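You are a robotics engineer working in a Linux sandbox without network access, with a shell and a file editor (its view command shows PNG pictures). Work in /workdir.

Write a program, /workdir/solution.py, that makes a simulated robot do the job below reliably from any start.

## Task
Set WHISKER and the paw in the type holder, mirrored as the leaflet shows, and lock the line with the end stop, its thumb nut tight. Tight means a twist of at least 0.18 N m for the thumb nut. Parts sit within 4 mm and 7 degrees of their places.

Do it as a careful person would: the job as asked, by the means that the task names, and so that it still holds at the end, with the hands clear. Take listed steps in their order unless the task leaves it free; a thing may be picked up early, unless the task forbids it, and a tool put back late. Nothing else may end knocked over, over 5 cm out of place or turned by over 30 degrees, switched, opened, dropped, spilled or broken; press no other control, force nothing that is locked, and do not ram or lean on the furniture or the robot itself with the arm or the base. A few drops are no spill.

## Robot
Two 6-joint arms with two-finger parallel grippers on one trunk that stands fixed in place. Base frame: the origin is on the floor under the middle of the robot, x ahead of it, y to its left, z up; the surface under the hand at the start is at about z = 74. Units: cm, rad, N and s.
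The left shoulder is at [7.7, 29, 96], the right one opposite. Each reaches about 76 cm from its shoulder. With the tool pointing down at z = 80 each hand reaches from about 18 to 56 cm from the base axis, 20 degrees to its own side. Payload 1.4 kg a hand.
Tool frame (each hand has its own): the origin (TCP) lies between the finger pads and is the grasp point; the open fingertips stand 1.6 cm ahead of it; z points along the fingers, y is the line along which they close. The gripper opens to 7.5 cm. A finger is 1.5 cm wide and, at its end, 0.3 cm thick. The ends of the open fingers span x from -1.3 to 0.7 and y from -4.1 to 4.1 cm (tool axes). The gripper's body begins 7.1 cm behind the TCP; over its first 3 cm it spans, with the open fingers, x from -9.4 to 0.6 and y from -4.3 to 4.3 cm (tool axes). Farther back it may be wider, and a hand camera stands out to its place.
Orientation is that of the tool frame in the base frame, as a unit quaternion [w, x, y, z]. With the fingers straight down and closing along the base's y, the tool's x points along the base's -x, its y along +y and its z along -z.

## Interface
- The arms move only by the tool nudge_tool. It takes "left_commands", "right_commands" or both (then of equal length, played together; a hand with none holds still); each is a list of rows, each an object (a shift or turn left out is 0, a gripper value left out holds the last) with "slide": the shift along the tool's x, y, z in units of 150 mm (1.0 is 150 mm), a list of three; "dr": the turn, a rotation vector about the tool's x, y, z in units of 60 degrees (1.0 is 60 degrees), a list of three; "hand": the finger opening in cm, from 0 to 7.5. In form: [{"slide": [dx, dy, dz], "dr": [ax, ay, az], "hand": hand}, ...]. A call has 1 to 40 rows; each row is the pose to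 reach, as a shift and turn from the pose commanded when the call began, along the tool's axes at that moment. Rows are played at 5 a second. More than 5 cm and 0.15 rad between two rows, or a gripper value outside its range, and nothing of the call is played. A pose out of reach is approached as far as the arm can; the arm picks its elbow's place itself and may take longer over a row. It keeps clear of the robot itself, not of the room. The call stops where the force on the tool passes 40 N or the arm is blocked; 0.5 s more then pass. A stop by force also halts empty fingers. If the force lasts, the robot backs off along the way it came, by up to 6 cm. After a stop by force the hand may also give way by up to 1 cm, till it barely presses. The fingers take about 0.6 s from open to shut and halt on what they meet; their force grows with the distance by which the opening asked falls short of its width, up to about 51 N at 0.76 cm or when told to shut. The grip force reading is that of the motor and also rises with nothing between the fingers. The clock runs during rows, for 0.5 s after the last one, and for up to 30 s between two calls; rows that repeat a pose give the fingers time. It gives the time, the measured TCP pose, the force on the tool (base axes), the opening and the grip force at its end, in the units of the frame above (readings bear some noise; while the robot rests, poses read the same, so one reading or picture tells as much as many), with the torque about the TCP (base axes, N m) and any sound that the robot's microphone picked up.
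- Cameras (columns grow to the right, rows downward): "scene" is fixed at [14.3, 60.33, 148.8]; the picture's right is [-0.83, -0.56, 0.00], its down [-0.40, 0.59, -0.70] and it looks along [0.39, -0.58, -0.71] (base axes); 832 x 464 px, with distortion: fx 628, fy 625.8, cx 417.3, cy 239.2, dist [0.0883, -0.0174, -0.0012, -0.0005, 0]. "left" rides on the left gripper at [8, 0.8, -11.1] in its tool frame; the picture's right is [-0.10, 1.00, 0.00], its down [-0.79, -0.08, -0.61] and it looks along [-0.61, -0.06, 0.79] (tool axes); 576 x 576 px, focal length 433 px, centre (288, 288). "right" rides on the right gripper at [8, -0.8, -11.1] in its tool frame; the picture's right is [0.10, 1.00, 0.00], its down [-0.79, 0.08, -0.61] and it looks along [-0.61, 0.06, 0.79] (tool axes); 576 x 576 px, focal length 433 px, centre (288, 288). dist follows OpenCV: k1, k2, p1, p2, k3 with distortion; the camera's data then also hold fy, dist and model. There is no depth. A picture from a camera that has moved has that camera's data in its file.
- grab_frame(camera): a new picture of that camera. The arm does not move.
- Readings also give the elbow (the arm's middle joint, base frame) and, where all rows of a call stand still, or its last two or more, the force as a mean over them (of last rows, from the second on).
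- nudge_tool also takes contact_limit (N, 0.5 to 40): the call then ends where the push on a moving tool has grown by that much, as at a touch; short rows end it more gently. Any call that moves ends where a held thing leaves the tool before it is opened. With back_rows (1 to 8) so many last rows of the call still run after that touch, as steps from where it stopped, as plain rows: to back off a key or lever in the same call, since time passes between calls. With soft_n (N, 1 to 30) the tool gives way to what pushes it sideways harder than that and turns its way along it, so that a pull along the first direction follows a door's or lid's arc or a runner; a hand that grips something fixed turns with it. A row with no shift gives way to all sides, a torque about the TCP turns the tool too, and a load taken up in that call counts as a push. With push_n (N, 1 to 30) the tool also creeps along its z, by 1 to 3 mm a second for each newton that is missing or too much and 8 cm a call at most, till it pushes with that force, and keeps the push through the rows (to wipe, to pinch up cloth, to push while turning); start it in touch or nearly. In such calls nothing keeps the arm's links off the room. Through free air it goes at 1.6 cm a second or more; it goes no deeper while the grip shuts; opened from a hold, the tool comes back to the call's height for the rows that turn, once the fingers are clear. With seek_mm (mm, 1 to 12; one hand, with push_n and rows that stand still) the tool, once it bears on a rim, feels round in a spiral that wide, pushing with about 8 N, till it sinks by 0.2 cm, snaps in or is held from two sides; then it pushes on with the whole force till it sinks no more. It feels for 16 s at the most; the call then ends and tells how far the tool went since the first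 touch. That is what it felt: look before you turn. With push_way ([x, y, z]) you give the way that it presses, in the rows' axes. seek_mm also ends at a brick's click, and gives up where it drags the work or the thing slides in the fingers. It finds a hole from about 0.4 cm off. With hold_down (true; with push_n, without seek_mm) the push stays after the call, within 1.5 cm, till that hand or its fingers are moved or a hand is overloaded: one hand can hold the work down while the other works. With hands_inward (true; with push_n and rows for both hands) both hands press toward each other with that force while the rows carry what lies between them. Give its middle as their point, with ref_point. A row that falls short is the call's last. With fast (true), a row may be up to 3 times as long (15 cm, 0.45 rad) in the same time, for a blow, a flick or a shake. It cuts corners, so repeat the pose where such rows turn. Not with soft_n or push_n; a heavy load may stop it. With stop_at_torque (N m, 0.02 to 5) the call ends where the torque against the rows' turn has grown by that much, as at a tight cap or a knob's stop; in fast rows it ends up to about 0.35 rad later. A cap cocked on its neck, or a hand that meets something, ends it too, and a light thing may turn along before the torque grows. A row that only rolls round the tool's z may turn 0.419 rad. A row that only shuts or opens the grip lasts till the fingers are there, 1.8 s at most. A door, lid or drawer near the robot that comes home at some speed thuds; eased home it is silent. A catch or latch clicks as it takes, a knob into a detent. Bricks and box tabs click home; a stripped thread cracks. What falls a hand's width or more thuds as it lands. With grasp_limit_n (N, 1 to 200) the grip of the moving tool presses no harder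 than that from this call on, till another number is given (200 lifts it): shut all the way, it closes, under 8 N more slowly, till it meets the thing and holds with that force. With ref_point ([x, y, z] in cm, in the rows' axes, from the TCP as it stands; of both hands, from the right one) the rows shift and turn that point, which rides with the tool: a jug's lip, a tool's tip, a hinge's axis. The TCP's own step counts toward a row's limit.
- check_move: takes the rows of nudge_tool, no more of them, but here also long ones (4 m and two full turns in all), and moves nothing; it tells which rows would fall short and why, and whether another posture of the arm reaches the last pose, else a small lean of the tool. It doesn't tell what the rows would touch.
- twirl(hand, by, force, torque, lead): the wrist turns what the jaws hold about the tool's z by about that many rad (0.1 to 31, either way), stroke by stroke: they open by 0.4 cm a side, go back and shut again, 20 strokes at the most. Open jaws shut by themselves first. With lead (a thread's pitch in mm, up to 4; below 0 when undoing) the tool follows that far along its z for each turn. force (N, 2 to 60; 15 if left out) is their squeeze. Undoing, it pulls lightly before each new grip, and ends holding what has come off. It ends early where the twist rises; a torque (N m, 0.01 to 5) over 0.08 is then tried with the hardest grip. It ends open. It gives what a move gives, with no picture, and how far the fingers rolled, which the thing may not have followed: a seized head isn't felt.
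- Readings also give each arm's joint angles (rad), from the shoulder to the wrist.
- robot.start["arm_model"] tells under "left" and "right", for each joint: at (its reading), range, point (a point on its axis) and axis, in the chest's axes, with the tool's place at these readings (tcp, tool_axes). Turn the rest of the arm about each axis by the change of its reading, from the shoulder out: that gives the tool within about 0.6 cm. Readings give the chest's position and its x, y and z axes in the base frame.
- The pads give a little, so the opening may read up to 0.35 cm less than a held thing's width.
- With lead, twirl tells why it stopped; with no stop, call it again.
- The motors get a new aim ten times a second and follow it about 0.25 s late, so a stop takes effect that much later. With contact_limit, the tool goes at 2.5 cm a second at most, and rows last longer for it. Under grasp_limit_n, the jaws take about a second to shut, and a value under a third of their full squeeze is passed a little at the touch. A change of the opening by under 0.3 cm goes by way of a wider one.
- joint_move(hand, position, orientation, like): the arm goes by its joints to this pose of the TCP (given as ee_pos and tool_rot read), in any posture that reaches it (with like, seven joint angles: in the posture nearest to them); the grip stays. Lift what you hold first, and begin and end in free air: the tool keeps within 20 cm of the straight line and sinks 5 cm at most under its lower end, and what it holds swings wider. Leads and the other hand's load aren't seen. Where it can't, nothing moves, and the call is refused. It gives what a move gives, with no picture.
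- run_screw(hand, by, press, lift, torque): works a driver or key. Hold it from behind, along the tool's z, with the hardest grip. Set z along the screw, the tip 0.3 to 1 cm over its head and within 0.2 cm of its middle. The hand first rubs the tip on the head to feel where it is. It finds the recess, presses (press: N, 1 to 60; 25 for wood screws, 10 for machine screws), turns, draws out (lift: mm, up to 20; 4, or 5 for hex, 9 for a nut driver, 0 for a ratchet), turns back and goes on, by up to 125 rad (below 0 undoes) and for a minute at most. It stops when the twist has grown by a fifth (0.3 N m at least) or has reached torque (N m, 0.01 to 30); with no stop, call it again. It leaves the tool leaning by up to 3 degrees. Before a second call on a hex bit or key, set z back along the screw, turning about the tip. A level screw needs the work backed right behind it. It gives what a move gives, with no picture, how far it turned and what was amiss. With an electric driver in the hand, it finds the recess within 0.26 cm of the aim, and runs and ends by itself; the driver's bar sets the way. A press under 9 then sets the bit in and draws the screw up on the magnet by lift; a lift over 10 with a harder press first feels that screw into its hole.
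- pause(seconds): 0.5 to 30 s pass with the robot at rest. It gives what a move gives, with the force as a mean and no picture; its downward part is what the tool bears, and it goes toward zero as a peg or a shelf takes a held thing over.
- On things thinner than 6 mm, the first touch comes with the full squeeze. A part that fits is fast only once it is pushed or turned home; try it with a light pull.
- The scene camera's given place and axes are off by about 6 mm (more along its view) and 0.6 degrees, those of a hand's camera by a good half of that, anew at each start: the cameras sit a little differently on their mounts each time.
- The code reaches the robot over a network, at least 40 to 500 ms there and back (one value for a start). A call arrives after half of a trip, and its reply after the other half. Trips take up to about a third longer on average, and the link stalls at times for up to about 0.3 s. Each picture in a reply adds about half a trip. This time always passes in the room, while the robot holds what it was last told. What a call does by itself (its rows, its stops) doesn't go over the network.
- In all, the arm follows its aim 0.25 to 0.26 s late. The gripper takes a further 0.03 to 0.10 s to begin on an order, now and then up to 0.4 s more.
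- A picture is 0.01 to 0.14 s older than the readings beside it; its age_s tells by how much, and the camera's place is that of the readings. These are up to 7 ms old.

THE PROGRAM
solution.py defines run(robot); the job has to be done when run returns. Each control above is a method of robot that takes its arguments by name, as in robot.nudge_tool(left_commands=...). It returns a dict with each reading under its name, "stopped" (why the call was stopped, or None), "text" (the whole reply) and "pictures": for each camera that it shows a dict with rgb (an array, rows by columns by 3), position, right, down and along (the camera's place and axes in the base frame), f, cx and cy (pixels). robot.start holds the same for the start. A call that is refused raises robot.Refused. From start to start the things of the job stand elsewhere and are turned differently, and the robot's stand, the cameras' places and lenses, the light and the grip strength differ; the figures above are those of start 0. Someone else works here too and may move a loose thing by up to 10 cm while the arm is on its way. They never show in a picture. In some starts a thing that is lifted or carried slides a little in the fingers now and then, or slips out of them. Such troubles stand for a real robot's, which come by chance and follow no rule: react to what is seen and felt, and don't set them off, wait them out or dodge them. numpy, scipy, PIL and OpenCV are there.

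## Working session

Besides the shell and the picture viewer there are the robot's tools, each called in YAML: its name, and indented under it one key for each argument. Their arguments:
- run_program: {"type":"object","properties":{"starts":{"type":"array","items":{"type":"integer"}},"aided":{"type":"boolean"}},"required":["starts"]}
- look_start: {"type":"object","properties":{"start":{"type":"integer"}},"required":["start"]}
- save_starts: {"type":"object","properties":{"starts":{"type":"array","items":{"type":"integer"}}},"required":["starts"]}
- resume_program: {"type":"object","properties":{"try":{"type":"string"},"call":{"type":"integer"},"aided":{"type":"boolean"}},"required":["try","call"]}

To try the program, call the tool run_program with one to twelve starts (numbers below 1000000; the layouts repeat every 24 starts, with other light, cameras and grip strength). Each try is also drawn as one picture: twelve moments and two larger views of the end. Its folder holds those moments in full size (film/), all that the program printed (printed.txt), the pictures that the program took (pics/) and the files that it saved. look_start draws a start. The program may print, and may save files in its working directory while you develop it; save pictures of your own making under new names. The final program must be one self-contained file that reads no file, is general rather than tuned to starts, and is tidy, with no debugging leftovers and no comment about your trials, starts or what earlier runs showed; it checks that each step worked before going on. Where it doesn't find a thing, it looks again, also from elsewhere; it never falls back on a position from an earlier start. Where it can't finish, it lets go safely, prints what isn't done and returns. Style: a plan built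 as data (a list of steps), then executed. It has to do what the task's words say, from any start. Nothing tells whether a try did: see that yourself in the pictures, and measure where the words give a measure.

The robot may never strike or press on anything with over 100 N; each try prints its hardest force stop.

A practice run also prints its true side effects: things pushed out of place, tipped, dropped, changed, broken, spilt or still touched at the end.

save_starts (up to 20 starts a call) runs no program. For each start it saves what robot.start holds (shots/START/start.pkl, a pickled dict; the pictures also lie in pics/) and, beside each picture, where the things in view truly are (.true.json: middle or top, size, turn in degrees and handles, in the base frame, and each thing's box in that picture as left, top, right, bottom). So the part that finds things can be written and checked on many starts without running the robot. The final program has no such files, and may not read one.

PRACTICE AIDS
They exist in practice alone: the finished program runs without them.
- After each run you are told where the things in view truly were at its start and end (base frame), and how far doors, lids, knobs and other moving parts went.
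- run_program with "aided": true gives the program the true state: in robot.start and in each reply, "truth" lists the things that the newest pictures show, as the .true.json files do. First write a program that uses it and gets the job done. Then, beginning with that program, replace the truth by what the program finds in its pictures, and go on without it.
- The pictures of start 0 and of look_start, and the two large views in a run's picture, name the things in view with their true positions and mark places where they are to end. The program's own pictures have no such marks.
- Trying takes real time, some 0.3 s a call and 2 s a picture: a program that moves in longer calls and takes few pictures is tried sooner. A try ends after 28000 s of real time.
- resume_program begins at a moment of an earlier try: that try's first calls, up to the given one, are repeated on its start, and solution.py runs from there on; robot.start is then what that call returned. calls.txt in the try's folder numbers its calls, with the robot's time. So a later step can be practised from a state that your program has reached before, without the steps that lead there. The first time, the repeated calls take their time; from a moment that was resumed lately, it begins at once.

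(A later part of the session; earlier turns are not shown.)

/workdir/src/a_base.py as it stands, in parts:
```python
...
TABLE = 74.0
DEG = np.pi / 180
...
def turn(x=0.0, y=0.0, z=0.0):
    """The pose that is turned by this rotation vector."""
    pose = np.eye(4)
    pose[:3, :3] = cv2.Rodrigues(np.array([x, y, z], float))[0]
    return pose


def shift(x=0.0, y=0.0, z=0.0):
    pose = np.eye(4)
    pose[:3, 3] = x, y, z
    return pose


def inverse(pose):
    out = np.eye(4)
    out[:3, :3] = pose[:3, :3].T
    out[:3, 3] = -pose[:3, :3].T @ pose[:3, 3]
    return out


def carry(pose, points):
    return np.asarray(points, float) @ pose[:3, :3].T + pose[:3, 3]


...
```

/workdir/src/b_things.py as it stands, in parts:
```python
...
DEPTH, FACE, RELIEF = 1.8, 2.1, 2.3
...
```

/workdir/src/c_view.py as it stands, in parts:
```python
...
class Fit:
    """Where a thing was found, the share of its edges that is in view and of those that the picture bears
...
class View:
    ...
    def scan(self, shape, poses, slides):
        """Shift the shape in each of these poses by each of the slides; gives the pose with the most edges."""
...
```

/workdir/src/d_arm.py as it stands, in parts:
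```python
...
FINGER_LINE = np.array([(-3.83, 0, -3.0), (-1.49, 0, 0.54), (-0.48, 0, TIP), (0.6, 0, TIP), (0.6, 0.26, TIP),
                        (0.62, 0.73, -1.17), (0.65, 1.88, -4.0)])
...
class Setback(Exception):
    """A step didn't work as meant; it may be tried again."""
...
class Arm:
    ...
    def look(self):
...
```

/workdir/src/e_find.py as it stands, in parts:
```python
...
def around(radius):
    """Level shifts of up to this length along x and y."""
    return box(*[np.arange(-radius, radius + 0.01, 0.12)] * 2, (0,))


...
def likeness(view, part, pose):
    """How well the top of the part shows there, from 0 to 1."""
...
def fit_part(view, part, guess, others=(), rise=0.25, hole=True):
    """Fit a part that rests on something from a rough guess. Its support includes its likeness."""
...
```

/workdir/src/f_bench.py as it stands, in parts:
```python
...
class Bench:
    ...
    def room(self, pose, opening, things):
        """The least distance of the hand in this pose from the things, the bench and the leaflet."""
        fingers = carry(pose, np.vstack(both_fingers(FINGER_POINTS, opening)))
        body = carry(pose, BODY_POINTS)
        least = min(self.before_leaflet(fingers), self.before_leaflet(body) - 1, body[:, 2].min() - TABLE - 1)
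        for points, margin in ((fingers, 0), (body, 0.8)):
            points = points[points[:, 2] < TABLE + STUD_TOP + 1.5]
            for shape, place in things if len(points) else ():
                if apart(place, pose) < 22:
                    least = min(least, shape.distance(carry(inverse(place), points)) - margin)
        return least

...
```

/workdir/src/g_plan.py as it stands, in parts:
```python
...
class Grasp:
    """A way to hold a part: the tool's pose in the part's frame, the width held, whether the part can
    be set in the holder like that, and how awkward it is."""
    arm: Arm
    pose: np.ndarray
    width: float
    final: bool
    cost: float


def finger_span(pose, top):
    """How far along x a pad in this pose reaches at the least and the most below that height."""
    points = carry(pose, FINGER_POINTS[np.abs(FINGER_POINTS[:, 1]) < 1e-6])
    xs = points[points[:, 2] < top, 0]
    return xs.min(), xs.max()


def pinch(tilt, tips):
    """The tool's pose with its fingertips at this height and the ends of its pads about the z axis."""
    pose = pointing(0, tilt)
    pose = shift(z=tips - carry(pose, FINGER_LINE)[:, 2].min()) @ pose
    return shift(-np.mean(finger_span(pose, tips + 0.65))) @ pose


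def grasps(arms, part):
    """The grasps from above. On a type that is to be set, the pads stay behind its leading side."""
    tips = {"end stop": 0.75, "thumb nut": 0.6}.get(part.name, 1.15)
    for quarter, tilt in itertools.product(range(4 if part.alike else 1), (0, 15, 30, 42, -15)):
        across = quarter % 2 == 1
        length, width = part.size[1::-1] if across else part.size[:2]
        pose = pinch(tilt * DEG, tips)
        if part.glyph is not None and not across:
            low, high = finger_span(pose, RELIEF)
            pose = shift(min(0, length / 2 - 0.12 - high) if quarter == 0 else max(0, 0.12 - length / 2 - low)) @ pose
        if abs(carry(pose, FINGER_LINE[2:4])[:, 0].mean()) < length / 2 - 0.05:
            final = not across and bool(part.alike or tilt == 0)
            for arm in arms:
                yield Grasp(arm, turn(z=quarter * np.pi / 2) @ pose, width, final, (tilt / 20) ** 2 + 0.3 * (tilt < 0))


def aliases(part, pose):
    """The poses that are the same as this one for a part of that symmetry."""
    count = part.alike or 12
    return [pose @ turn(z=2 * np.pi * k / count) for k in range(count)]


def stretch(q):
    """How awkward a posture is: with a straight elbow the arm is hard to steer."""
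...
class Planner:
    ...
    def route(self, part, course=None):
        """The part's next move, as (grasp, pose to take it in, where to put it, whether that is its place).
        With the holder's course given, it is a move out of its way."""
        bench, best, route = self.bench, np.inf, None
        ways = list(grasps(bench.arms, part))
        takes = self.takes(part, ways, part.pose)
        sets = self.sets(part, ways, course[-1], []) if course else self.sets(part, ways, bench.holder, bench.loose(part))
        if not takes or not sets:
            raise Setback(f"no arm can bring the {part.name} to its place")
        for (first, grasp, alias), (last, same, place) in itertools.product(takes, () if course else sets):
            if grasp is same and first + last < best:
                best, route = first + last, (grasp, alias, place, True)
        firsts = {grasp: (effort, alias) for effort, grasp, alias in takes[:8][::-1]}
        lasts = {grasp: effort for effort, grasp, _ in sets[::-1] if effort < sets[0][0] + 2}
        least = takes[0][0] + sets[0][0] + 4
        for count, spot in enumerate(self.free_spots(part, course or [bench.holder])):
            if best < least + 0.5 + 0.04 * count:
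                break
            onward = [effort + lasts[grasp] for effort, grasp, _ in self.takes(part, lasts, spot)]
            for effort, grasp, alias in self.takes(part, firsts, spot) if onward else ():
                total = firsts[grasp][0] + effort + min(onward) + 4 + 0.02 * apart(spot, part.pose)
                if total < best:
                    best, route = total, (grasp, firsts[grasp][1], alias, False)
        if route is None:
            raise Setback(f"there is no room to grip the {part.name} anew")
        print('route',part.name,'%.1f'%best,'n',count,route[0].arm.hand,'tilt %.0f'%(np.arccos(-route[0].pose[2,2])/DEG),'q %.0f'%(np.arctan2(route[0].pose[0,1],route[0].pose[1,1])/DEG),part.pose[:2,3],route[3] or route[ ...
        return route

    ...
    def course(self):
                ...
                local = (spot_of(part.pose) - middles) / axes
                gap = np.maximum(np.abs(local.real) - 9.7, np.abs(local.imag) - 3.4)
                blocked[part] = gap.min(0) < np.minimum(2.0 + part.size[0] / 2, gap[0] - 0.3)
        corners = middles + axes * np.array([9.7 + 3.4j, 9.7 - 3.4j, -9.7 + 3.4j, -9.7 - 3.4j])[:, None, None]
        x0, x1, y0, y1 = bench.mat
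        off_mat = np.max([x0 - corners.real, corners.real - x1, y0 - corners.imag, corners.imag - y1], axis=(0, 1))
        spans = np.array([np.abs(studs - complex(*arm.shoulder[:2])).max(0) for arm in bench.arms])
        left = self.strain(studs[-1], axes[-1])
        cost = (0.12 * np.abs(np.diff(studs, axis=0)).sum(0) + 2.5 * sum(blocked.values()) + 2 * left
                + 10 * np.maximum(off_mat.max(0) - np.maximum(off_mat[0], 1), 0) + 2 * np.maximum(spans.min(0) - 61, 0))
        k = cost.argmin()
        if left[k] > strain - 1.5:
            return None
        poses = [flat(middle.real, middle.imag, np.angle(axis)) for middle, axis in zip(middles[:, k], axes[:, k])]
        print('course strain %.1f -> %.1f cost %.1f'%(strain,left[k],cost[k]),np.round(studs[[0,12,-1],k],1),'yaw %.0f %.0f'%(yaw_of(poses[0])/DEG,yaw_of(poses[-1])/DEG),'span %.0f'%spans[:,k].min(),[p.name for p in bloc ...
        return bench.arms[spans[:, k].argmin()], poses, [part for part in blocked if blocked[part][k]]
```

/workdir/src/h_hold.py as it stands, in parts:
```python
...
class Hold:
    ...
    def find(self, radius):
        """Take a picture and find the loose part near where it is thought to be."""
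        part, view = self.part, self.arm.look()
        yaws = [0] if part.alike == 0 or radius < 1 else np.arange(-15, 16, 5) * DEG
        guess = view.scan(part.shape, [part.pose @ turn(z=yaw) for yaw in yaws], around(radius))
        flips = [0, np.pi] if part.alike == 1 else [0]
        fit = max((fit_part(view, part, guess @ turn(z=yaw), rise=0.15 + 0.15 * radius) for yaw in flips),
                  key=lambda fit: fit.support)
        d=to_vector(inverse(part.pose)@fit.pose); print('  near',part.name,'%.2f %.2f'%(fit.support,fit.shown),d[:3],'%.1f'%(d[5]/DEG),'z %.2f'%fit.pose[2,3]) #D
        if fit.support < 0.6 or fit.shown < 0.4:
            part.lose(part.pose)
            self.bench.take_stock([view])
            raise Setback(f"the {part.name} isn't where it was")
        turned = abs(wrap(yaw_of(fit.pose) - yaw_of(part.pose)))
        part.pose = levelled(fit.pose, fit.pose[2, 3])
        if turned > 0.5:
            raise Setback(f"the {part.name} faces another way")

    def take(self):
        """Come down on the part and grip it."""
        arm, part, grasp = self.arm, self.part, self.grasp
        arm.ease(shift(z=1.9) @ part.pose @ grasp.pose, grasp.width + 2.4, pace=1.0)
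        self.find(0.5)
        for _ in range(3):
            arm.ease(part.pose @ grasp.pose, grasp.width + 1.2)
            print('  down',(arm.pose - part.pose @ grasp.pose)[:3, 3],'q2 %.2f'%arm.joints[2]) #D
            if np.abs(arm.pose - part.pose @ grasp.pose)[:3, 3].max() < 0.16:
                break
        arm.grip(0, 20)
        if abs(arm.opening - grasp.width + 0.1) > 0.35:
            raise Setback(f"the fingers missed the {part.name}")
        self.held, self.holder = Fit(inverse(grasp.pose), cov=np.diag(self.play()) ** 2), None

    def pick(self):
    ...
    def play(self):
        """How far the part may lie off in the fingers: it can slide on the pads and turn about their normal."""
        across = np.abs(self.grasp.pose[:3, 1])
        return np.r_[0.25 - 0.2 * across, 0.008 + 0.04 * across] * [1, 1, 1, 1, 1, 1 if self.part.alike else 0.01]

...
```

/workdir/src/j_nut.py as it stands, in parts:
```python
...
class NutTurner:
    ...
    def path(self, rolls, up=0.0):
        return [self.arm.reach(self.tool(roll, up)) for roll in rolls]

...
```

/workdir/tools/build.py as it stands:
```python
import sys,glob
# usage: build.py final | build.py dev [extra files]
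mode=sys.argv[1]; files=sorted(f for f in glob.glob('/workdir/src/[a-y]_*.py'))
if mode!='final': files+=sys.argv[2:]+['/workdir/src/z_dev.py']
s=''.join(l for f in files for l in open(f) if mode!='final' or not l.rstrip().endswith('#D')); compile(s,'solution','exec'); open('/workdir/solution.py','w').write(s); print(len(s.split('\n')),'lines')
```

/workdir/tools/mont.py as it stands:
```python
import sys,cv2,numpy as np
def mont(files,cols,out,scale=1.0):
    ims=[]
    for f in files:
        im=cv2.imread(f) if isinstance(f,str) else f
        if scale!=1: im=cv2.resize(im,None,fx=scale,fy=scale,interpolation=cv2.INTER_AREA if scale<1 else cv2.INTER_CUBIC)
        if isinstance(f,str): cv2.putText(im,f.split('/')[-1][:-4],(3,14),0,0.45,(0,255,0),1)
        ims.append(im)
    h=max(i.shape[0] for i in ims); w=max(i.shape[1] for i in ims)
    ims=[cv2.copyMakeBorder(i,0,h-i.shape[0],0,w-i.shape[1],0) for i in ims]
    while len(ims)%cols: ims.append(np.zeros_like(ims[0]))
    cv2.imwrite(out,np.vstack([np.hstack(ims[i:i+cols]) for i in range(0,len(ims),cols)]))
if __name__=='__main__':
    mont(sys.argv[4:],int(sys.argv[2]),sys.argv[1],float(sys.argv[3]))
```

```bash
        view = self.arm.look()
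        fit = fit_part(view, self.part, view.scan(self.part.shape, [shift(*self.nut)], around(radius)), hole=False)
        print('  nut %.2f'%fit.support,fit.pose[:3,3]-self.nut,fit.pose[:3,3]-self.home,TRUTH('thumb nut','type holder')) #D
        if fit.support < 0.55:
            raise Setback("the thumb nut isn't where it was")
        self.nut = fit.pose[:3, 3]

    def grip(self, force):
        self.arm.grip(0, force)
        if abs(self.arm.opening - self.part.size[0]) > 0.3:
            raise Setback("the fingers missed the thumb nut")

    def spin(self):
        """One light stroke. It draws the holder back to where it was, as it creeps under the strokes."""
        self.grip(12)
        self.nut = self.nut + np.clip(self.home - self.nut, -0.4, 0.4) * [1, 1, 0]
        self.arm.glide(self.path(self.rolls))
        self.nut = np.r_[self.arm.pose[:2, 3], self.nut[2]]
        self.turned += self.rolls[0] - self.rolls[-1]
        height = max(THREAD - PITCH * self.turned / (2 * np.pi), 0)
        self.bench.fitted[self.part] = shift(z=height) @ self.part.place
        self.arm.grip(4.6)
        self.arm.glide(self.path(self.rolls[-1:], 1) + self.path(np.linspace(*self.rolls[[-1, 0]], 15), 2), vigour=1.6)

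    def tighten(self):
        """Turn on with the hardest grip while the nut resists. Gives the greatest twist."""
        arm, twists = self.arm, []
        self.grip(200)
        arm.glide([arm.pressing(arm.reach(self.tool(self.rolls[0])), force) for force in (4, 8, 12)])
        for q in self.path(self.rolls[1:9]):
            arm.glide([arm.pressing(q, 12)])
            twists.append(STIFFNESS[5] * abs(arm.aim[5] - arm.joints[5]))
            print('    twist %.2f'%twists[-1],arm.reading[arm.hand+'_wrist_torque'],arm.reading[arm.hand+'_wrist_force'],arm.opening) #D
            if twists[-1] > TWIST_AIM or len(twists) > 1 and twists[-1] < 0.15:
                break
        arm.relax()
        return max(twists)

    def screw_home(self):
        self.begin()
        while self.turned < 2 * np.pi * (THREAD / PITCH + 4):
            self.see(0.6)
            self.arm.ease(self.tool(self.rolls[0]))
            if self.turned > 2 * np.pi * (THREAD / PITCH - 0.5) and self.tighten() > TWIST_LEAST:
                self.bench.fitted[self.part] = self.part.place
                self.arm.grip(4.6)
                self.bench.rise(self.arm, 5)
                return
            self.spin()
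        self.turned -= 4 * np.pi
        raise Setback("the thumb nut doesn't get tight")
E
cat > src/k_job.py <<'E'


# ---------------------------------------------------------------------------------- the job

TRIES = 6


class Job:
    """The steps of the job, and how to get back to a safe state when one goes wrong."""

    def __init__(self, robot):
        self.bench = Bench(robot)
        self.planner = Planner(self.bench)
        self.turner = NutTurner(self.bench, self.bench.parts["thumb nut"])
        self.hold = None
        self.done = set() #D

    def survey(self):
        if self.bench.mat is None:
            self.bench.get_to_know()
        for part in self.bench.missing:
            self.bench.search(part)

    def move(self, part, course=None):
        """Pick the part up and bring it over its place (True), or else put it down where it is handier."""
        self.bench.search(part)
        grasp, part.pose, goal, final = self.planner.route(part, course)
        self.hold = Hold(self.bench, part, grasp)
        self.hold.pick()
        if final:
            self.hold.approach(goal)
        else:
            self.hold.put(goal)
        return final

    def fetch(self, name):
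        """Bring the holder within easy reach, and the part over its place in it."""
        bench, part = self.bench, self.bench.parts[name]
        for _ in range(12):
            SNAP(self,'fetch '+name) #D
            for other in bench.missing:
                bench.search(other)
            plan = self.planner.course()
            if plan is None:
                if self.move(part):
                    return self.hold
            elif plan[2]:
                self.move(plan[2][0], plan[1])
            else:
                tow(bench, *plan[:2])
        raise Setback(f"the {name} couldn't be brought to its place")

    def set_type(self, name):
        fitted = self.bench.fitted
        hold = self.fetch(name)
        start = min([0] + [(place - part.place)[0, 3] for part, place in fitted.items()]) - LEAD
        hold.line_up([start, 0, 3.0], 0.35)
        hold.enter(start, RAIL_TOP, [0.25, 0.12, 0.3])
        for push in (0.5, 1.1, 1.7):
            if hold.held is None:
                hold.take()
                hold.see_holder()
            hold.seat(push + 0.1 * len(fitted))
            hold.let_go()
            gap = max(hold.check_set(), 0)
            if gap < (0.16 if name == "paw" else 0.25):
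                break
        fitted[hold.part] = shift(-gap) @ hold.part.place
        for part, place in fitted.items():
            place[0, 3] = max(place[0, 3], part.place[0, 3] - gap)

    def set_on_stud(self, name, height):
        hold = self.fetch(name)
        hold.line_up([0, 0, STUD_TOP + 1.7 - hold.place[2, 3]], 0.35)
        hold.enter(0, STUD_TOP, [0.2, 0.2, 0.3])
        hold.seat(0, height)
        hold.let_go()
        self.bench.fitted[hold.part] = shift(-np.clip(hold.check_set(height), -0.12, 0.12), 0, height) @ hold.part.place

    def tighten(self):
        self.turner.screw_home()

    def inspect(self):
        bench = self.bench
        bench.active.grip(OPEN)
        holder = bench.find_holder()
        for part in bench.parts.values():
            fit, off = bench.measure(bench.last_view, holder, part)
            print('  END',part.name,'%.2f'%fit.support,off[:3],off[3:]/DEG) #D
            if fit.support < 0.35 or np.abs(off[:3]).max() > 0.4 or np.abs(off[3:]).max() > 7 * DEG:
                raise Setback(f"the {part.name} doesn't show in its place")

    def empty_hand(self):
        """Raise the working hand clear, and put down what it holds."""
        bench, hold, arm = self.bench, self.hold, self.bench.active
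        if arm is None:
            return
        if hold is not None and hold.held is not None and not hold.gripping:
            hold.part.lose(hold.pose)
            hold.held = None
        holding = hold is not None and hold.gripping
        arm.relax()
        if not holding:
            arm.grip(min(arm.opening + 1.2, OPEN))
        bench.rise(arm, max(TABLE + HOVER + 3 - arm.pose[2, 3], 0))
        if not holding:
            arm.grip(OPEN)
        if bench.mat is not None:
            bench.find_holder(arm if holding else None)
        if holding:
            hold.put(self.planner.resting_spot(hold.part, hold.grasp), look=False)

    def attempt(self, step):
        """Do a step of the plan, starting afresh after each setback. False if it can't be done."""
        what, action, *details = step
        if what in self.done: return True #D
        failed = False
        for _ in range(TRIES):
            SNAP(self,what) #D
            try:
                if failed:
                    self.empty_hand()
                action(self, *details)
                self.done.add(what) #D
                return True
            except Exception as trouble:
                print(f"{what}: {trouble}")
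                print('SETBACK' if isinstance(trouble,Setback) else _tb.format_exc()[-900:]) #D
                failed = True
        return False

    def leave(self, failed):
        """Take the hands away, empty."""
        for action in [self.empty_hand] * 2 * failed + [lambda arm=arm: self.bench.park(arm) for arm in self.bench.arms]:
            try:
                action()
            except Exception as trouble:
                print(f"leaving the bench: {trouble}")


PLAN = [("look the bench over", Job.survey),
        *[(f"set the {name} type", Job.set_type, name) for name in FACES],
        ("set the end stop over the stud", Job.set_on_stud, "end stop", 0.0),
        ("put the thumb nut on the stud", Job.set_on_stud, "thumb nut", THREAD),
        ("tighten the thumb nut", Job.tighten),
        ("check the line", Job.inspect)]


def run(robot):
    job = Job(robot)
    undone = list(itertools.dropwhile(job.attempt, PLAN))
    job.leave(bool(undone))
    for what, *_ in undone:
        print("not done:", what)
    if not undone:
        print("done: the line is set and locked")
E
python3 - <<'E'
import re
def sub(f,a,b,n=1):
    s=open(f).read(); assert a in s,(f,a); open(f,'w').write(s.replace(a,b) if n==0 else s.replace(a,b,n))
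sub('src/e_find.py','''def fit_part(view, part, guess, others=()):
    """Fit a part that rests on something from a rough guess. Its support includes its likeness."""
    spin = 1e-4 if part.alike == 0 else 0.06
    fit = view.fit(part.shape, guess, [0.2, 0.2, 0.25, 0.01, 0.01, spin], others, reach=7)
    if fit.support > 0:''','''def fit_part(view, part, guess, others=(), rise=0.25, hole=True):
    """Fit a part that rests on something from a rough guess. Its support includes its likeness."""
    spin = 1e-4 if part.alike == 0 else 0.06
    fit = view.fit(part.shape, guess, [0.2, 0.2, rise, 0.01, 0.01, spin], others, reach=7)
    if fit.support > 0 and hole:''')
sub('src/d_arm.py','''MIRROR =''','''STIFFNESS = np.array([80.0, 80.0, 80.0, 10.0, 10.0, 7.3])
MIRROR =''')
sub('src/d_arm.py','''    def reach(self, pose):''','''    def pressing(self, q, force):
        """The command under which the tool, held at these readings, presses down with this force."""
        levers = [(forward(self.hand, q + 1e-4 * step) - forward(self.hand, q))[2, 3] / 1e-2 for step in np.eye(6)]
        return q - force * np.array(levers) / STIFFNESS

    def relax(self):
        """Stop pressing and twisting."""
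        self.play([self.joints + self.droop] * 2)

    def reach(self, pose):''')
f='src/f_bench.py'
sub(f,'''        self.active = None
''','''        self.active = self.last_view = None
''')
sub(f,'''    def loose(self, but=None):
        return [(part.shape, part.pose) for part in self.parts.values()
                if part.pose is not None and part is not but and part not in self.fitted]
''','''    @property
    def missing(self):
        """The parts that are not in the holder yet."""
        return [part for part in self.parts.values() if part not in self.fitted]

    def loose(self, but=None):
        return [(part.shape, part.pose) for part in self.missing if part.pose is not None and part is not but]
''')
sub(f,'''        self.travel(arm, pose, OPEN)
        return arm.look()''','''        self.travel(arm, pose)
        return arm.look()''')
sub(f,'''    def get_to_know(self):''','''    def find_holder(self, arm=None):
        """Look for the holder: where it was, then from other sides and about there."""
        middle = carry(self.holder, HOLDER.middle)
        arm = arm or self.nearest_arm(middle)
        for x, y, swing in ((0, 0, 0), (0, 0, 0.7), (0, 0, -0.7), (0, 12, 0), (0, -12, 0), (10, 0, 0), (-10, 0, 0)):
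            point = middle + [x, y, 0]
            self.last_view = self.gaze(arm, point, 34 if x or y else 25, arm.bearing(point) + swing)
            fit = self.last_view and self.spot_holder(self.last_view)
            if fit is not None:
                self.take_stock([self.last_view])
                return fit
        raise Setback("the holder wasn't found")

    def measure(self, view, holder, part, height=0.0):
        """The fit of a part in the holder, and its shift and turn from its place or from that high over it."""
        place, others = holder.pose @ shift(z=height) @ part.place, HOLDER
        for other, pose in self.fitted.items():
            others = others if other is part else others.joined(other.shape, pose)
        spread = [0.15, 0.06, 0.1, 0.02, 0.02, 0.02 if part.alike else 1e-4]
        fits = [view.fit(part.shape, place @ shift(-gap), spread, [(others, holder.pose)], reach=5)
                for gap in (0, 0.3, 0.6, 0.9)]
        for fit in fits if part.glyph is not None else ():
            fit.support *= max(likeness(view, part, fit.pose), 0) ** 0.5
        fit = max(fits, key=lambda fit: fit.support)
        return fit, to_vector(inverse(place) @ fit.pose)

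    def get_to_know(self):''')
sub(f,'''        best = {part: -1 for part in self.parts.values() if part.pose is None and part not in self.fitted}
        for view in views:''','''        best = {part: -1 for part in self.missing if part.pose is None}
        for view in views if best else ():''')
sub(f,'''        self.mat = find_mat(views)
        if self.mat is None:
            raise Setback("the mat wasn't found")
        sights = [(view, fit_holder(view, guess_holder(view, self.mat))) for view in views]
        view, fit = max(sights, key=lambda sight: sight[1].support * min(sight[1].shown, 0.7))
        if fit.support < 0.52:
            raise Setback("the holder wasn't found")
''','''        mat = find_mat(views)
        sights = [(view, fit_holder(view, guess_holder(view, mat))) for view in views]
        view, fit = max(sights, key=lambda sight: sight[1].support * min(sight[1].shown, 0.7))
        if fit.support < 0.52:
            raise Setback("the holder wasn't found")
        self.mat = mat
''')
sub('src/e_find.py','''    if count == 0:
        return None
    mat =''','''    if count == 0:
        raise Setback("the mat wasn't found")
    mat =''')
sub('src/z_dev.py','''_run = run
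''','''if RESUME: Job.__init__ = lambda self, robot: self.__dict__.update(LOAD().__dict__)
_run = run
''')
E
python3 tools/build.py dev
cat > tools/t_plan.py <<'E'
# dry-run of the planner on the true layouts
import sys; sys.path.insert(0,'/workdir/tools')
from replay import *
g=load_all(); globals().update({k:v for k,v in g.items() if not k.startswith('__')})
import io,contextlib
def mat_of(T):
    return None
MATS=pickle.load(open('/workdir/tools/mats.pkl','rb'))
for s in map(int,sys.argv[1:]) if len(sys.argv)>1 else range(24):
    T={}
    for c in ['scene','left','right']:
        for t in json.load(open(f'/workdir/shots/{s}/pics/000_{c}.true.json'))['things']: T[short(t['name'])]=t
    class R: start=pickle.load(open(f'/workdir/shots/{s}/start.pkl','rb'))
    b=Bench(R); P=Planner(b); b.mat=MATS[s]
    P2=lambda t: flat(*t['centre'][:2],t['yaw']*DEG)
    b.calibration.loosen_holder(0,0,P2(T['type holder']))
    for n,p in b.parts.items():
        if n in T: p.pose=P2(T[n])
    ops=[]; t0=time.time(); out=io.StringIO()
    with contextlib.redirect_stdout(out):
      for n,p in b.parts.items():
        if p.pose is None: b.fitted[p]=p.place; continue
        try:
          for _ in range(12):
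            plan=P.course()
            if plan is None:
                gr,_,goal,final=P.route(p); tl=np.arccos(-gr.pose[2,2])/DEG
                ops.append(n[:3]+('' if tl<1 else '^%.0f'%tl)+('' if final else '~'))
                if final: b.fitted[p]=p.place; break
                p.pose=goal
            elif plan[2]:
                q=plan[2][0]; gr,_,goal,final=P.route(q,plan[1]); q.pose=goal; ops.append('('+q.name[:3]+')')
            else:
                ops.append('TOW%.0f/%.0f'%(apart(b.holder@shift(STUD_X),plan[1][-1]@shift(STUD_X)),wrap(yaw_of(plan[1][-1])-yaw_of(b.holder))/DEG)); b.calibration.loosen_holder(0,0,plan[1][-1])
          else: ops.append('LOOP')
        except Setback as e: ops.append('!!'+str(e))
    print(s,b.mat.round(),len(ops),' '.join(ops),'%.0fs'%(time.time()-t0))
    if len(sys.argv)>1: print(out.getvalue())
E
python3 - <<'E'
import sys; sys.path.insert(0,'/workdir/tools')
from replay import *
g=load_all(); M={}
for s in range(24):
    d=pickle.load(open(f'/workdir/shots/{s}/start.pkl','rb'))
    m=g['find_mat']([g['View'](d['pictures']['scene'])]); print(s,m,m[1]-m[0],m[3]-m[2]); M[s]=m
pickle.dump(M,open('/workdir/tools/mats.pkl','wb'))
E
```

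```text
1801 lines
0 [ 31.    63.25 -13.25  30.5 ] 32.25 43.75
1 [33.   65.25 -8.5  35.25] 32.25 43.75
2 [ 28.5   61.25 -19.25  25.5 ] 32.75 44.75
3 [ 25.75  57.75 -16.75  27.25] 32.0 44.0
4 [27.25 59.25 -4.75 39.  ] 32.0 43.75
5 [31.5  63.75 -3.75 40.5 ] 32.25 44.25
6 [36.25 68.75 -2.75 41.5 ] 32.5 44.25
7 [33.5  63.5  -7.75 20.5 ] 30.0 28.25
8 [31.25 63.75 -9.25 35.25] 32.5 44.5
9 [41.75 74.   -8.5  35.75] 32.25 44.25
10 [27.5  60.   -7.75 37.  ] 32.5 44.75
11 [ 27.25  59.25 -15.    28.  ] 32.0 43.0
12 [ 27.5   60.   -13.25  30.75] 32.5 44.0
13 [34.25 65.   -2.25 42.5 ] 30.75 44.75
14 [36.5  68.75 -8.25 36.  ] 32.25 44.25
15 [ 36.75  69.25 -22.5   21.75] 32.5 44.25
16 [28.   60.5  -2.25 42.  ] 32.5 44.25
17 [31.25 63.75 -7.5  37.  ] 32.5 44.5
18 [42.75 75.5  -7.75 37.25] 32.75 45.0
19 [ 28.  61. -19.  26.] 33.0 45.0
20 [ 37.25  69.5  -12.    32.75] 32.25 44.75
21 [ 42.5   59.25 -17.75  20.5 ] 16.75 38.25
22 [ 36.5   68.75 -18.25  25.75] 32.25 44.0
23 [32.   64.5  -2.25 38.5 ] 32.5 40.75
```

```bash
cd /workdir && python3 - <<'E'
import pickle,numpy as np
M=pickle.load(open('tools/mats.pkl','rb'))
M[7]=np.array([33.5,66,-7.75,37]); M[21]=np.array([26.5,59.25,-17.75,26.5]); M[23]=np.array([32,64.5,-6,38.5])
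pickle.dump(M,open('tools/mats.pkl','wb'))
E
time python3 tools/t_plan.py
```

```text
0 [ 31.  63. -13.  30.] 14 TOW13/37 W~ W H^30~ H I^30 S^30 K E^15 R paw^15 end thu~ thu 1s
1 [33. 65. -8. 35.] 14 (K) TOW13/24 W^15 H I^30 S^30 K E^42~ E^15 R^15 paw end^42~ end thu 1s
2 [ 28.  61. -19.  26.] 14 (paw) TOW14/34 W~ W^15 H I^15 S K E^15 R^15~ R^15 paw end thu 1s
3 [ 26.  58. -17.  27.] 13 TOW4/15 W H I^30 S^15 K E R~ R paw end^15~ end thu 1s
4 [27. 59. -5. 39.] 9 W H^15 I K E^15 R paw end thu 0s
5 [32. 64. -4. 40.] 17 (R) TOW5/3 W~ W H^15 I S K E^42~ E R paw^30~ paw end~ end thu^30~ thu 2s
6 [36. 69. -3. 42.] 15 (W) (E) TOW16/16 W H^42~ H I S K E R paw^42~ paw end^30 thu 2s
7 [34. 66. -8. 37.] 16 TOW14/24 W~ W H^30 I^42~ I^30 S^15 K~ K E^15 R~ R^15 paw~ paw end thu 1s
8 [31. 64. -9. 35.] 15 (W) TOW13/-31 W H^42~ H I S K E^30~ E R paw^15 end thu^42~ thu 3s
9 [42. 74. -8. 36.] 19 (W) (S) TOW22/-13 (end) TOW8/16 W H I^15 S^15 K E^15 R^15 (end) TOW16/-33 paw^42~ paw^15 end thu^30~ thu 2s
10 [28. 60. -8. 37.] 14 TOW5/-9 W H I S K E^30 R^30~ R paw end^15~ end thu^15~ thu 2s
11 [ 27.  59. -15.  28.] 12 TOW12/-35 W^15 H~ H I~ I S E R paw end thu 1s
12 [ 28.  60. -13.  31.] 11 TOW13/-41 W H I S^30 K E R^15 paw end thu 1s
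13 [34. 65. -2. 42.] 15 (thu) TOW21/-32 W~ W H I^30 S^15 K^30~ K E^15 R^30~ R^15 paw end thu 1s
14 [36. 69. -8. 36.] 14 (end) TOW22/56 TOW5/-13 W !!no arm can bring the H to its place I^30 S^30 K E^15 R~ R^15 paw^42 end thu 1s
15 [ 37.  69. -22.  22.] 16 (K) (end) TOW19/26 W^30~ W TOW3/10 H I^30 S^15 K^15 E^15 !!no arm can bring the R to its place paw end thu^30~ thu 2s
16 [28. 60. -2. 42.] 13 W H~ H I^30 S^15 K E^15~ E^15 R^15 paw^15~ paw end thu 1s
17 [31. 64. -8. 37.] 16 TOW11/33 W H (R) TOW4/14 I S^42 K E^30~ E R paw^42~ paw end^30 thu^15~ thu 2s
18 [43. 76. -8. 37.] 16 (W) (E) TOW12/-16 W^15 H I S^15 TOW3/-7 K^30~ K E !!no arm can bring the R to its place paw^30~ paw end thu 1s
19 [ 28.  61. -19.  26.] 12 (H) TOW8/-30 W^30 H I S K E^15 R^15 paw end^15 thu 1s
20 [ 37.  70. -12.  33.] 17 (I) (S) (K) (paw) TOW14/57 W H I S K E~ E^15 R^15 paw end thu^30~ thu 2s
21 [ 26.  59. -18.  26.] 13 W H I^15 S K E^15~ E R~ R paw end~ end thu 1s
22 [ 36.  69. -18.  26.] 16 (W) (E) TOW21/32 W^15 H^15~ H I^30 S^42~ S^15 K^15~ K E^15 R^15 paw^15 !!no arm can bring the end stop to its place thu 1s
23 [32. 64. -6. 38.] 13 TOW10/-33 W H^42~ H I S K E R paw^30~ paw end thu 2s
real	0m35.607s
user	0m40.886s
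sys	0m0.602s
```

```bash
cd /workdir && cat > tools/ed.py <<'E'
def sub(f,a,b,n=1):
    f='/workdir/src/'+f if '/' not in f else f
    s=open(f).read(); assert a in s,(f,a); open(f,'w').write(s.replace(a,b) if n==0 else s.replace(a,b,n))
E
python3 - <<'E'
import sys; sys.path.insert(0,'/workdir/tools')
from ed import sub
s=open('src/g_plan.py').read()
a=s.index('def grasps('); b=s.index('def aliases(')
s=s[:a]+'''def grasps(arms, part):
    """The grasps from above. On a type that is to be set, the pads stay behind its leading side. To reach
    far, the hand tilts steeply and comes askew, so that the part turns as the fingers shut."""
    tips = {"end stop": 0.75, "thumb nut": 0.6}.get(part.name, 1.15)
    skews = (0, -15, 15, -30, 30) if part.alike else (0,)
    ways = [(tilt, 0) for tilt in (0, 15, 30, -15)] + list(itertools.product((42, 50), skews))
    for quarter, (tilt, skew) in itertools.product(range(4 if part.alike else 1), ways):
        length, width = part.size[1::-1] if quarter % 2 else part.size[:2]
        final = quarter % 2 == 0 and (tilt <= 30 if part.alike else tilt == 0)
        pose = pinch(tilt * DEG, tips)
        if part.glyph is not None and final:
            low, high = finger_span(pose, RELIEF)
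            pose = shift(min(0, length / 2 - 0.12 - high) if quarter == 0 else max(0, 0.12 - length / 2 - low)) @ pose
        if abs(carry(pose, FINGER_LINE[2:4])[:, 0].mean()) < length / 2 - 0.05:
            back = max(length / 2 - 1.3, 0) * (tilt == 50)
            pose = turn(z=quarter * np.pi / 2) @ shift(-back) @ turn(z=skew * DEG) @ pose
            span = width * np.cos(skew * DEG) + length * np.sin(abs(skew) * DEG)
            cost = (tilt / 20) ** 2 + 0.3 * (tilt < 0) + abs(skew) / 8
            for arm in arms:
                yield Grasp(arm, pose, span, skew * DEG, final, cost)


'''+s[b:]
s=s.replace('''the tool's pose in the part's frame, the width held, whether the part can
    be set in the holder like that, and how awkward it is."""''','''the tool's pose in the part's frame, the width between the fingers, how far
    they are askew, whether the part can be set in the holder like that, and how awkward it is."""''')
s=s.replace('''    width: float
''','''    width: float
    skew: float
''')
s=s.replace("2.5 * sum(blocked.values()) + 2 * left","2.2 * sum(blocked.values()) + 3 * left")
s=s.replace("'q %.0f'%","'skew %.0f'%(route[0].skew/DEG),'q %.0f'%")
open('src/g_plan.py','w').write(s)
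sub('e_find.py','rise=0.25, hole=True','rise=0.25, known=False')
sub('e_find.py','and hole:','and not known:')
sub('e_find.py','Its support includes its likeness.','Unless it is known to be that part,\n    its support includes its likeness.')
sub('j_nut.py','hole=False','known=True')
sub('h_hold.py','''        yaws = [0] if part.alike == 0 or radius < 1 else np.arange(-15, 16, 5) * DEG
        guess = view.scan(part.shape, [part.pose @ turn(z=yaw) for yaw in yaws], around(radius))
        flips = [0, np.pi] if part.alike == 1 else [0]
        fit = max((fit_part(view, part, guess @ turn(z=yaw), rise=0.15 + 0.15 * radius) for yaw in flips),
                  key=lambda fit: fit.support)''','''        known = radius < 1
        yaws = [0] if part.alike == 0 or known else np.arange(-15, 16, 5) * DEG
        guess = view.scan(part.shape, [part.pose @ turn(z=yaw) for yaw in yaws], around(radius))
        flips = [0, np.pi] if part.alike == 1 and not known else [0]
        fit = max((fit_part(view, part, guess @ turn(z=yaw), (), 0.15 + 0.15 * radius, known) for yaw in flips),
                  key=lambda fit: fit.support)''')
sub('h_hold.py','''        if abs(arm.opening - grasp.width + 0.1) > 0.35:
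            raise Setback(f"the fingers missed the {part.name}")
        self.held, self.holder = Fit(inverse(grasp.pose), cov=np.diag(self.play()) ** 2), None
''','''        if not (min(part.size[:2]) if grasp.skew else grasp.width) - 0.45 < arm.opening < grasp.width + 0.25:
            raise Setback(f"the fingers missed the {part.name}")
        held = inverse(grasp.pose)
        if grasp.skew:
            view = arm.look()
            fits = [view.fit(part.shape, arm.pose @ held @ turn(z=share * grasp.skew), [0.3, 0.3, 0.2, 0.02, 0.02, 0.1],
                             reach=18) for share in np.linspace(0, 1, 4)]
            print('  skew',arm.opening,[round(f.support,2) for f in fits]) #D
            held = inverse(arm.pose) @ max(fits, key=lambda fit: fit.support).pose
        self.held, self.holder = Fit(held, cov=np.diag(self.play()) ** 2), None
''')
sub('h_hold.py',"if np.abs(arm.pose - part.pose @ grasp.pose)[:3, 3].max() < 0.16:","if np.abs(arm.pose - part.pose @ grasp.pose)[:3, 3].max() < (0.16 if grasp.final else 0.25):")
E
python3 tools/build.py dev; time python3 tools/t_plan.py
```

```text
1817 lines
0 [ 31.  63. -13.  30.] 14 TOW13/37 W~ W H^30~ H I^30 S^30 K E^15 R paw^15 end thu~ thu 2s
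1 [33. 65. -8. 35.] 14 (K) TOW13/24 W^15 H I^30 S^30 K E^42~ E^15 R^15 paw end^42~ end thu 2s
2 [ 28.  61. -19.  26.] 14 (paw) TOW14/34 W~ W^15 H I^15 S K E^15 R^15~ R^15 paw end thu 2s
3 [ 26.  58. -17.  27.] 13 TOW4/15 W H I^30 S^15 K E R~ R paw end^15~ end thu 2s
4 [27. 59. -5. 39.] 9 W H^15 I K E^15 R paw end thu 1s
5 [32. 64. -4. 40.] 17 (R) TOW5/3 W~ W H^15 I S K E^42~ E R paw^30~ paw end~ end thu^30~ thu 3s
6 [36. 69. -3. 42.] 17 (W) (K) (R) TOW19/27 W H^42~ H I^30 S^15 K E^15 R^15 paw^42~ paw end^30~ end thu 3s
7 [34. 66. -8. 37.] 16 TOW14/24 W~ W H^30 I^42~ I^30 S^15 K~ K E^15 R~ R^15 paw~ paw end thu 4s
8 [31. 64. -9. 35.] 15 (W) TOW13/-31 W H^42~ H I S K E^30~ E R paw^15 end thu^42~ thu 4s
9 [42. 74. -8. 36.] 19 (W) (S) TOW22/-13 (end) TOW8/16 W H I^15 S^15 K E^15 (end) TOW19/-37 R^15 paw^42~ paw end thu^30~ thu 3s
10 [28. 60. -8. 37.] 14 TOW5/-9 W H I S K E^30 R^30~ R paw end^15~ end thu^15~ thu 3s
11 [ 27.  59. -15.  28.] 12 TOW12/-35 W^15 H~ H I~ I S E R paw end thu 2s
12 [ 28.  60. -13.  31.] 11 TOW13/-41 W H I S^30 K E R^15 paw end thu 1s
13 [34. 65. -2. 42.] 15 (thu) TOW21/-32 W~ W H I^30 S^15 K^30~ K E^15 R^30~ R^15 paw end thu 2s
14 [36. 69. -8. 36.] 16 (end) TOW23/50 W H^50~ H I^30 S~ S^15 K E^15 R~ R^15 paw^42~ paw end thu 3s
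15 [ 37.  69. -22.  22.] 17 (K) (end) TOW19/26 W^30~ W TOW3/10 H I^30 S^15 K^15 E^15 R^50~ R paw end thu^30~ thu 4s
16 [28. 60. -2. 42.] 13 W H~ H I^30 S^15 K E^15~ E^15 R^15 paw^15~ paw end thu 1s
17 [31. 64. -8. 37.] 17 (H) (R) TOW15/52 W H I S^42~ S K E^30~ E R paw^42~ paw end^30 thu~ thu 4s
18 [43. 76. -8. 37.] 17 (W) (E) TOW12/-16 W^15 H I S^15 TOW3/-7 K^30~ K E R^50~ R paw^30~ paw end thu 2s
19 [ 28.  61. -19.  26.] 12 (H) TOW8/-30 W^30 H I S K E^15 R^15 paw end^15 thu 2s
20 [ 37.  70. -12.  33.] 17 (I) (S) (K) (paw) TOW14/57 W H I S K E~ E^15 R^15 paw end thu^30~ thu 3s
21 [ 26.  59. -18.  26.] 13 W H I^15 S K E^15~ E R~ R paw end~ end thu 2s
22 [ 36.  69. -18.  26.] 16 (W) (E) TOW21/32 W^15 H^15~ H I^30 S^42~ S^15 K^30~ K E^15 R^15 paw^15 !!no arm can bring the end stop to its place thu 2s
23 [32. 64. -6. 38.] 13 TOW10/-33 W H^42~ H I S K E R paw^30~ paw end thu 3s
real	1m0.995s
user	1m4.483s
sys	0m0.807s
```

```bash
cd /workdir && ls runs/018_start3/film; python3 - <<'E'
import sys; sys.path.insert(0,'tools')
from mont import mont
import cv2,glob
F=sorted(glob.glob('runs/018_start3/film/*.png'))
print(cv2.imread(F[0]).shape)
mont([F[i] for i in (2,4,7,9)],2,'view/a.png')
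E
```

```text
00_0s.png
01_7s.png
02_22s.png
03_30s.png
04_35s.png
05_51s.png
06_57s.png
07_82s.png
08_89s.png
09_96s.png
10_109s.png
11_110s.png
(400, 640, 3)
```

View /workdir/view/a.png

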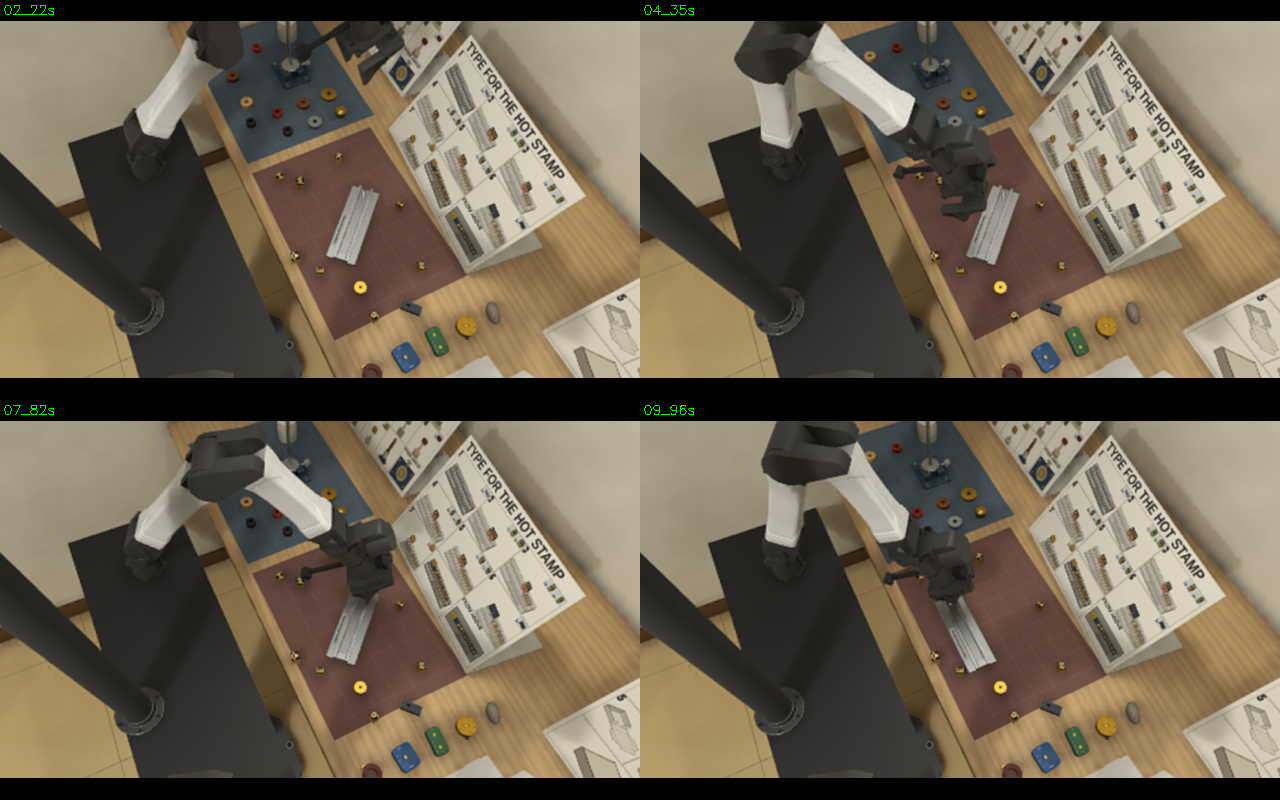

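```bash
cd /workdir && python3 - <<'E'
import sys; sys.path.insert(0,'/workdir/tools')
from ed import sub
sub('f_bench.py','body[:, 2].min() - TABLE - 1)','body[:, 2].min() - TABLE - 0.3)')
E
python3 tools/build.py dev; python3 tools/t_plan.py 22 | cut -c1-200 | tail -8
```

```text
1817 lines
route K 0.5 n 0 left tilt 0 skew 0 q 0 [52.26 17.18] True
route E 1.8 n 0 left tilt 15 skew 0 q 0 [54.48 23.18] True
route R 4.0 n 0 left tilt 15 skew 0 q 0 [46.6  0.3] True
route paw 2.5 n 0 left tilt 15 skew 0 q 0 [45.2 -4.3] True
route end stop 26.5 n 257 left tilt 50 skew 15 q -15 [69.5  5.8] [38.92  5.32]
route end stop 0.2 n 0 left tilt 0 skew 0 q 0 [38.92  5.32] True
route thumb nut 0.0 n 0 left tilt 0 skew 0 q 0 [50.  24.3] True
```

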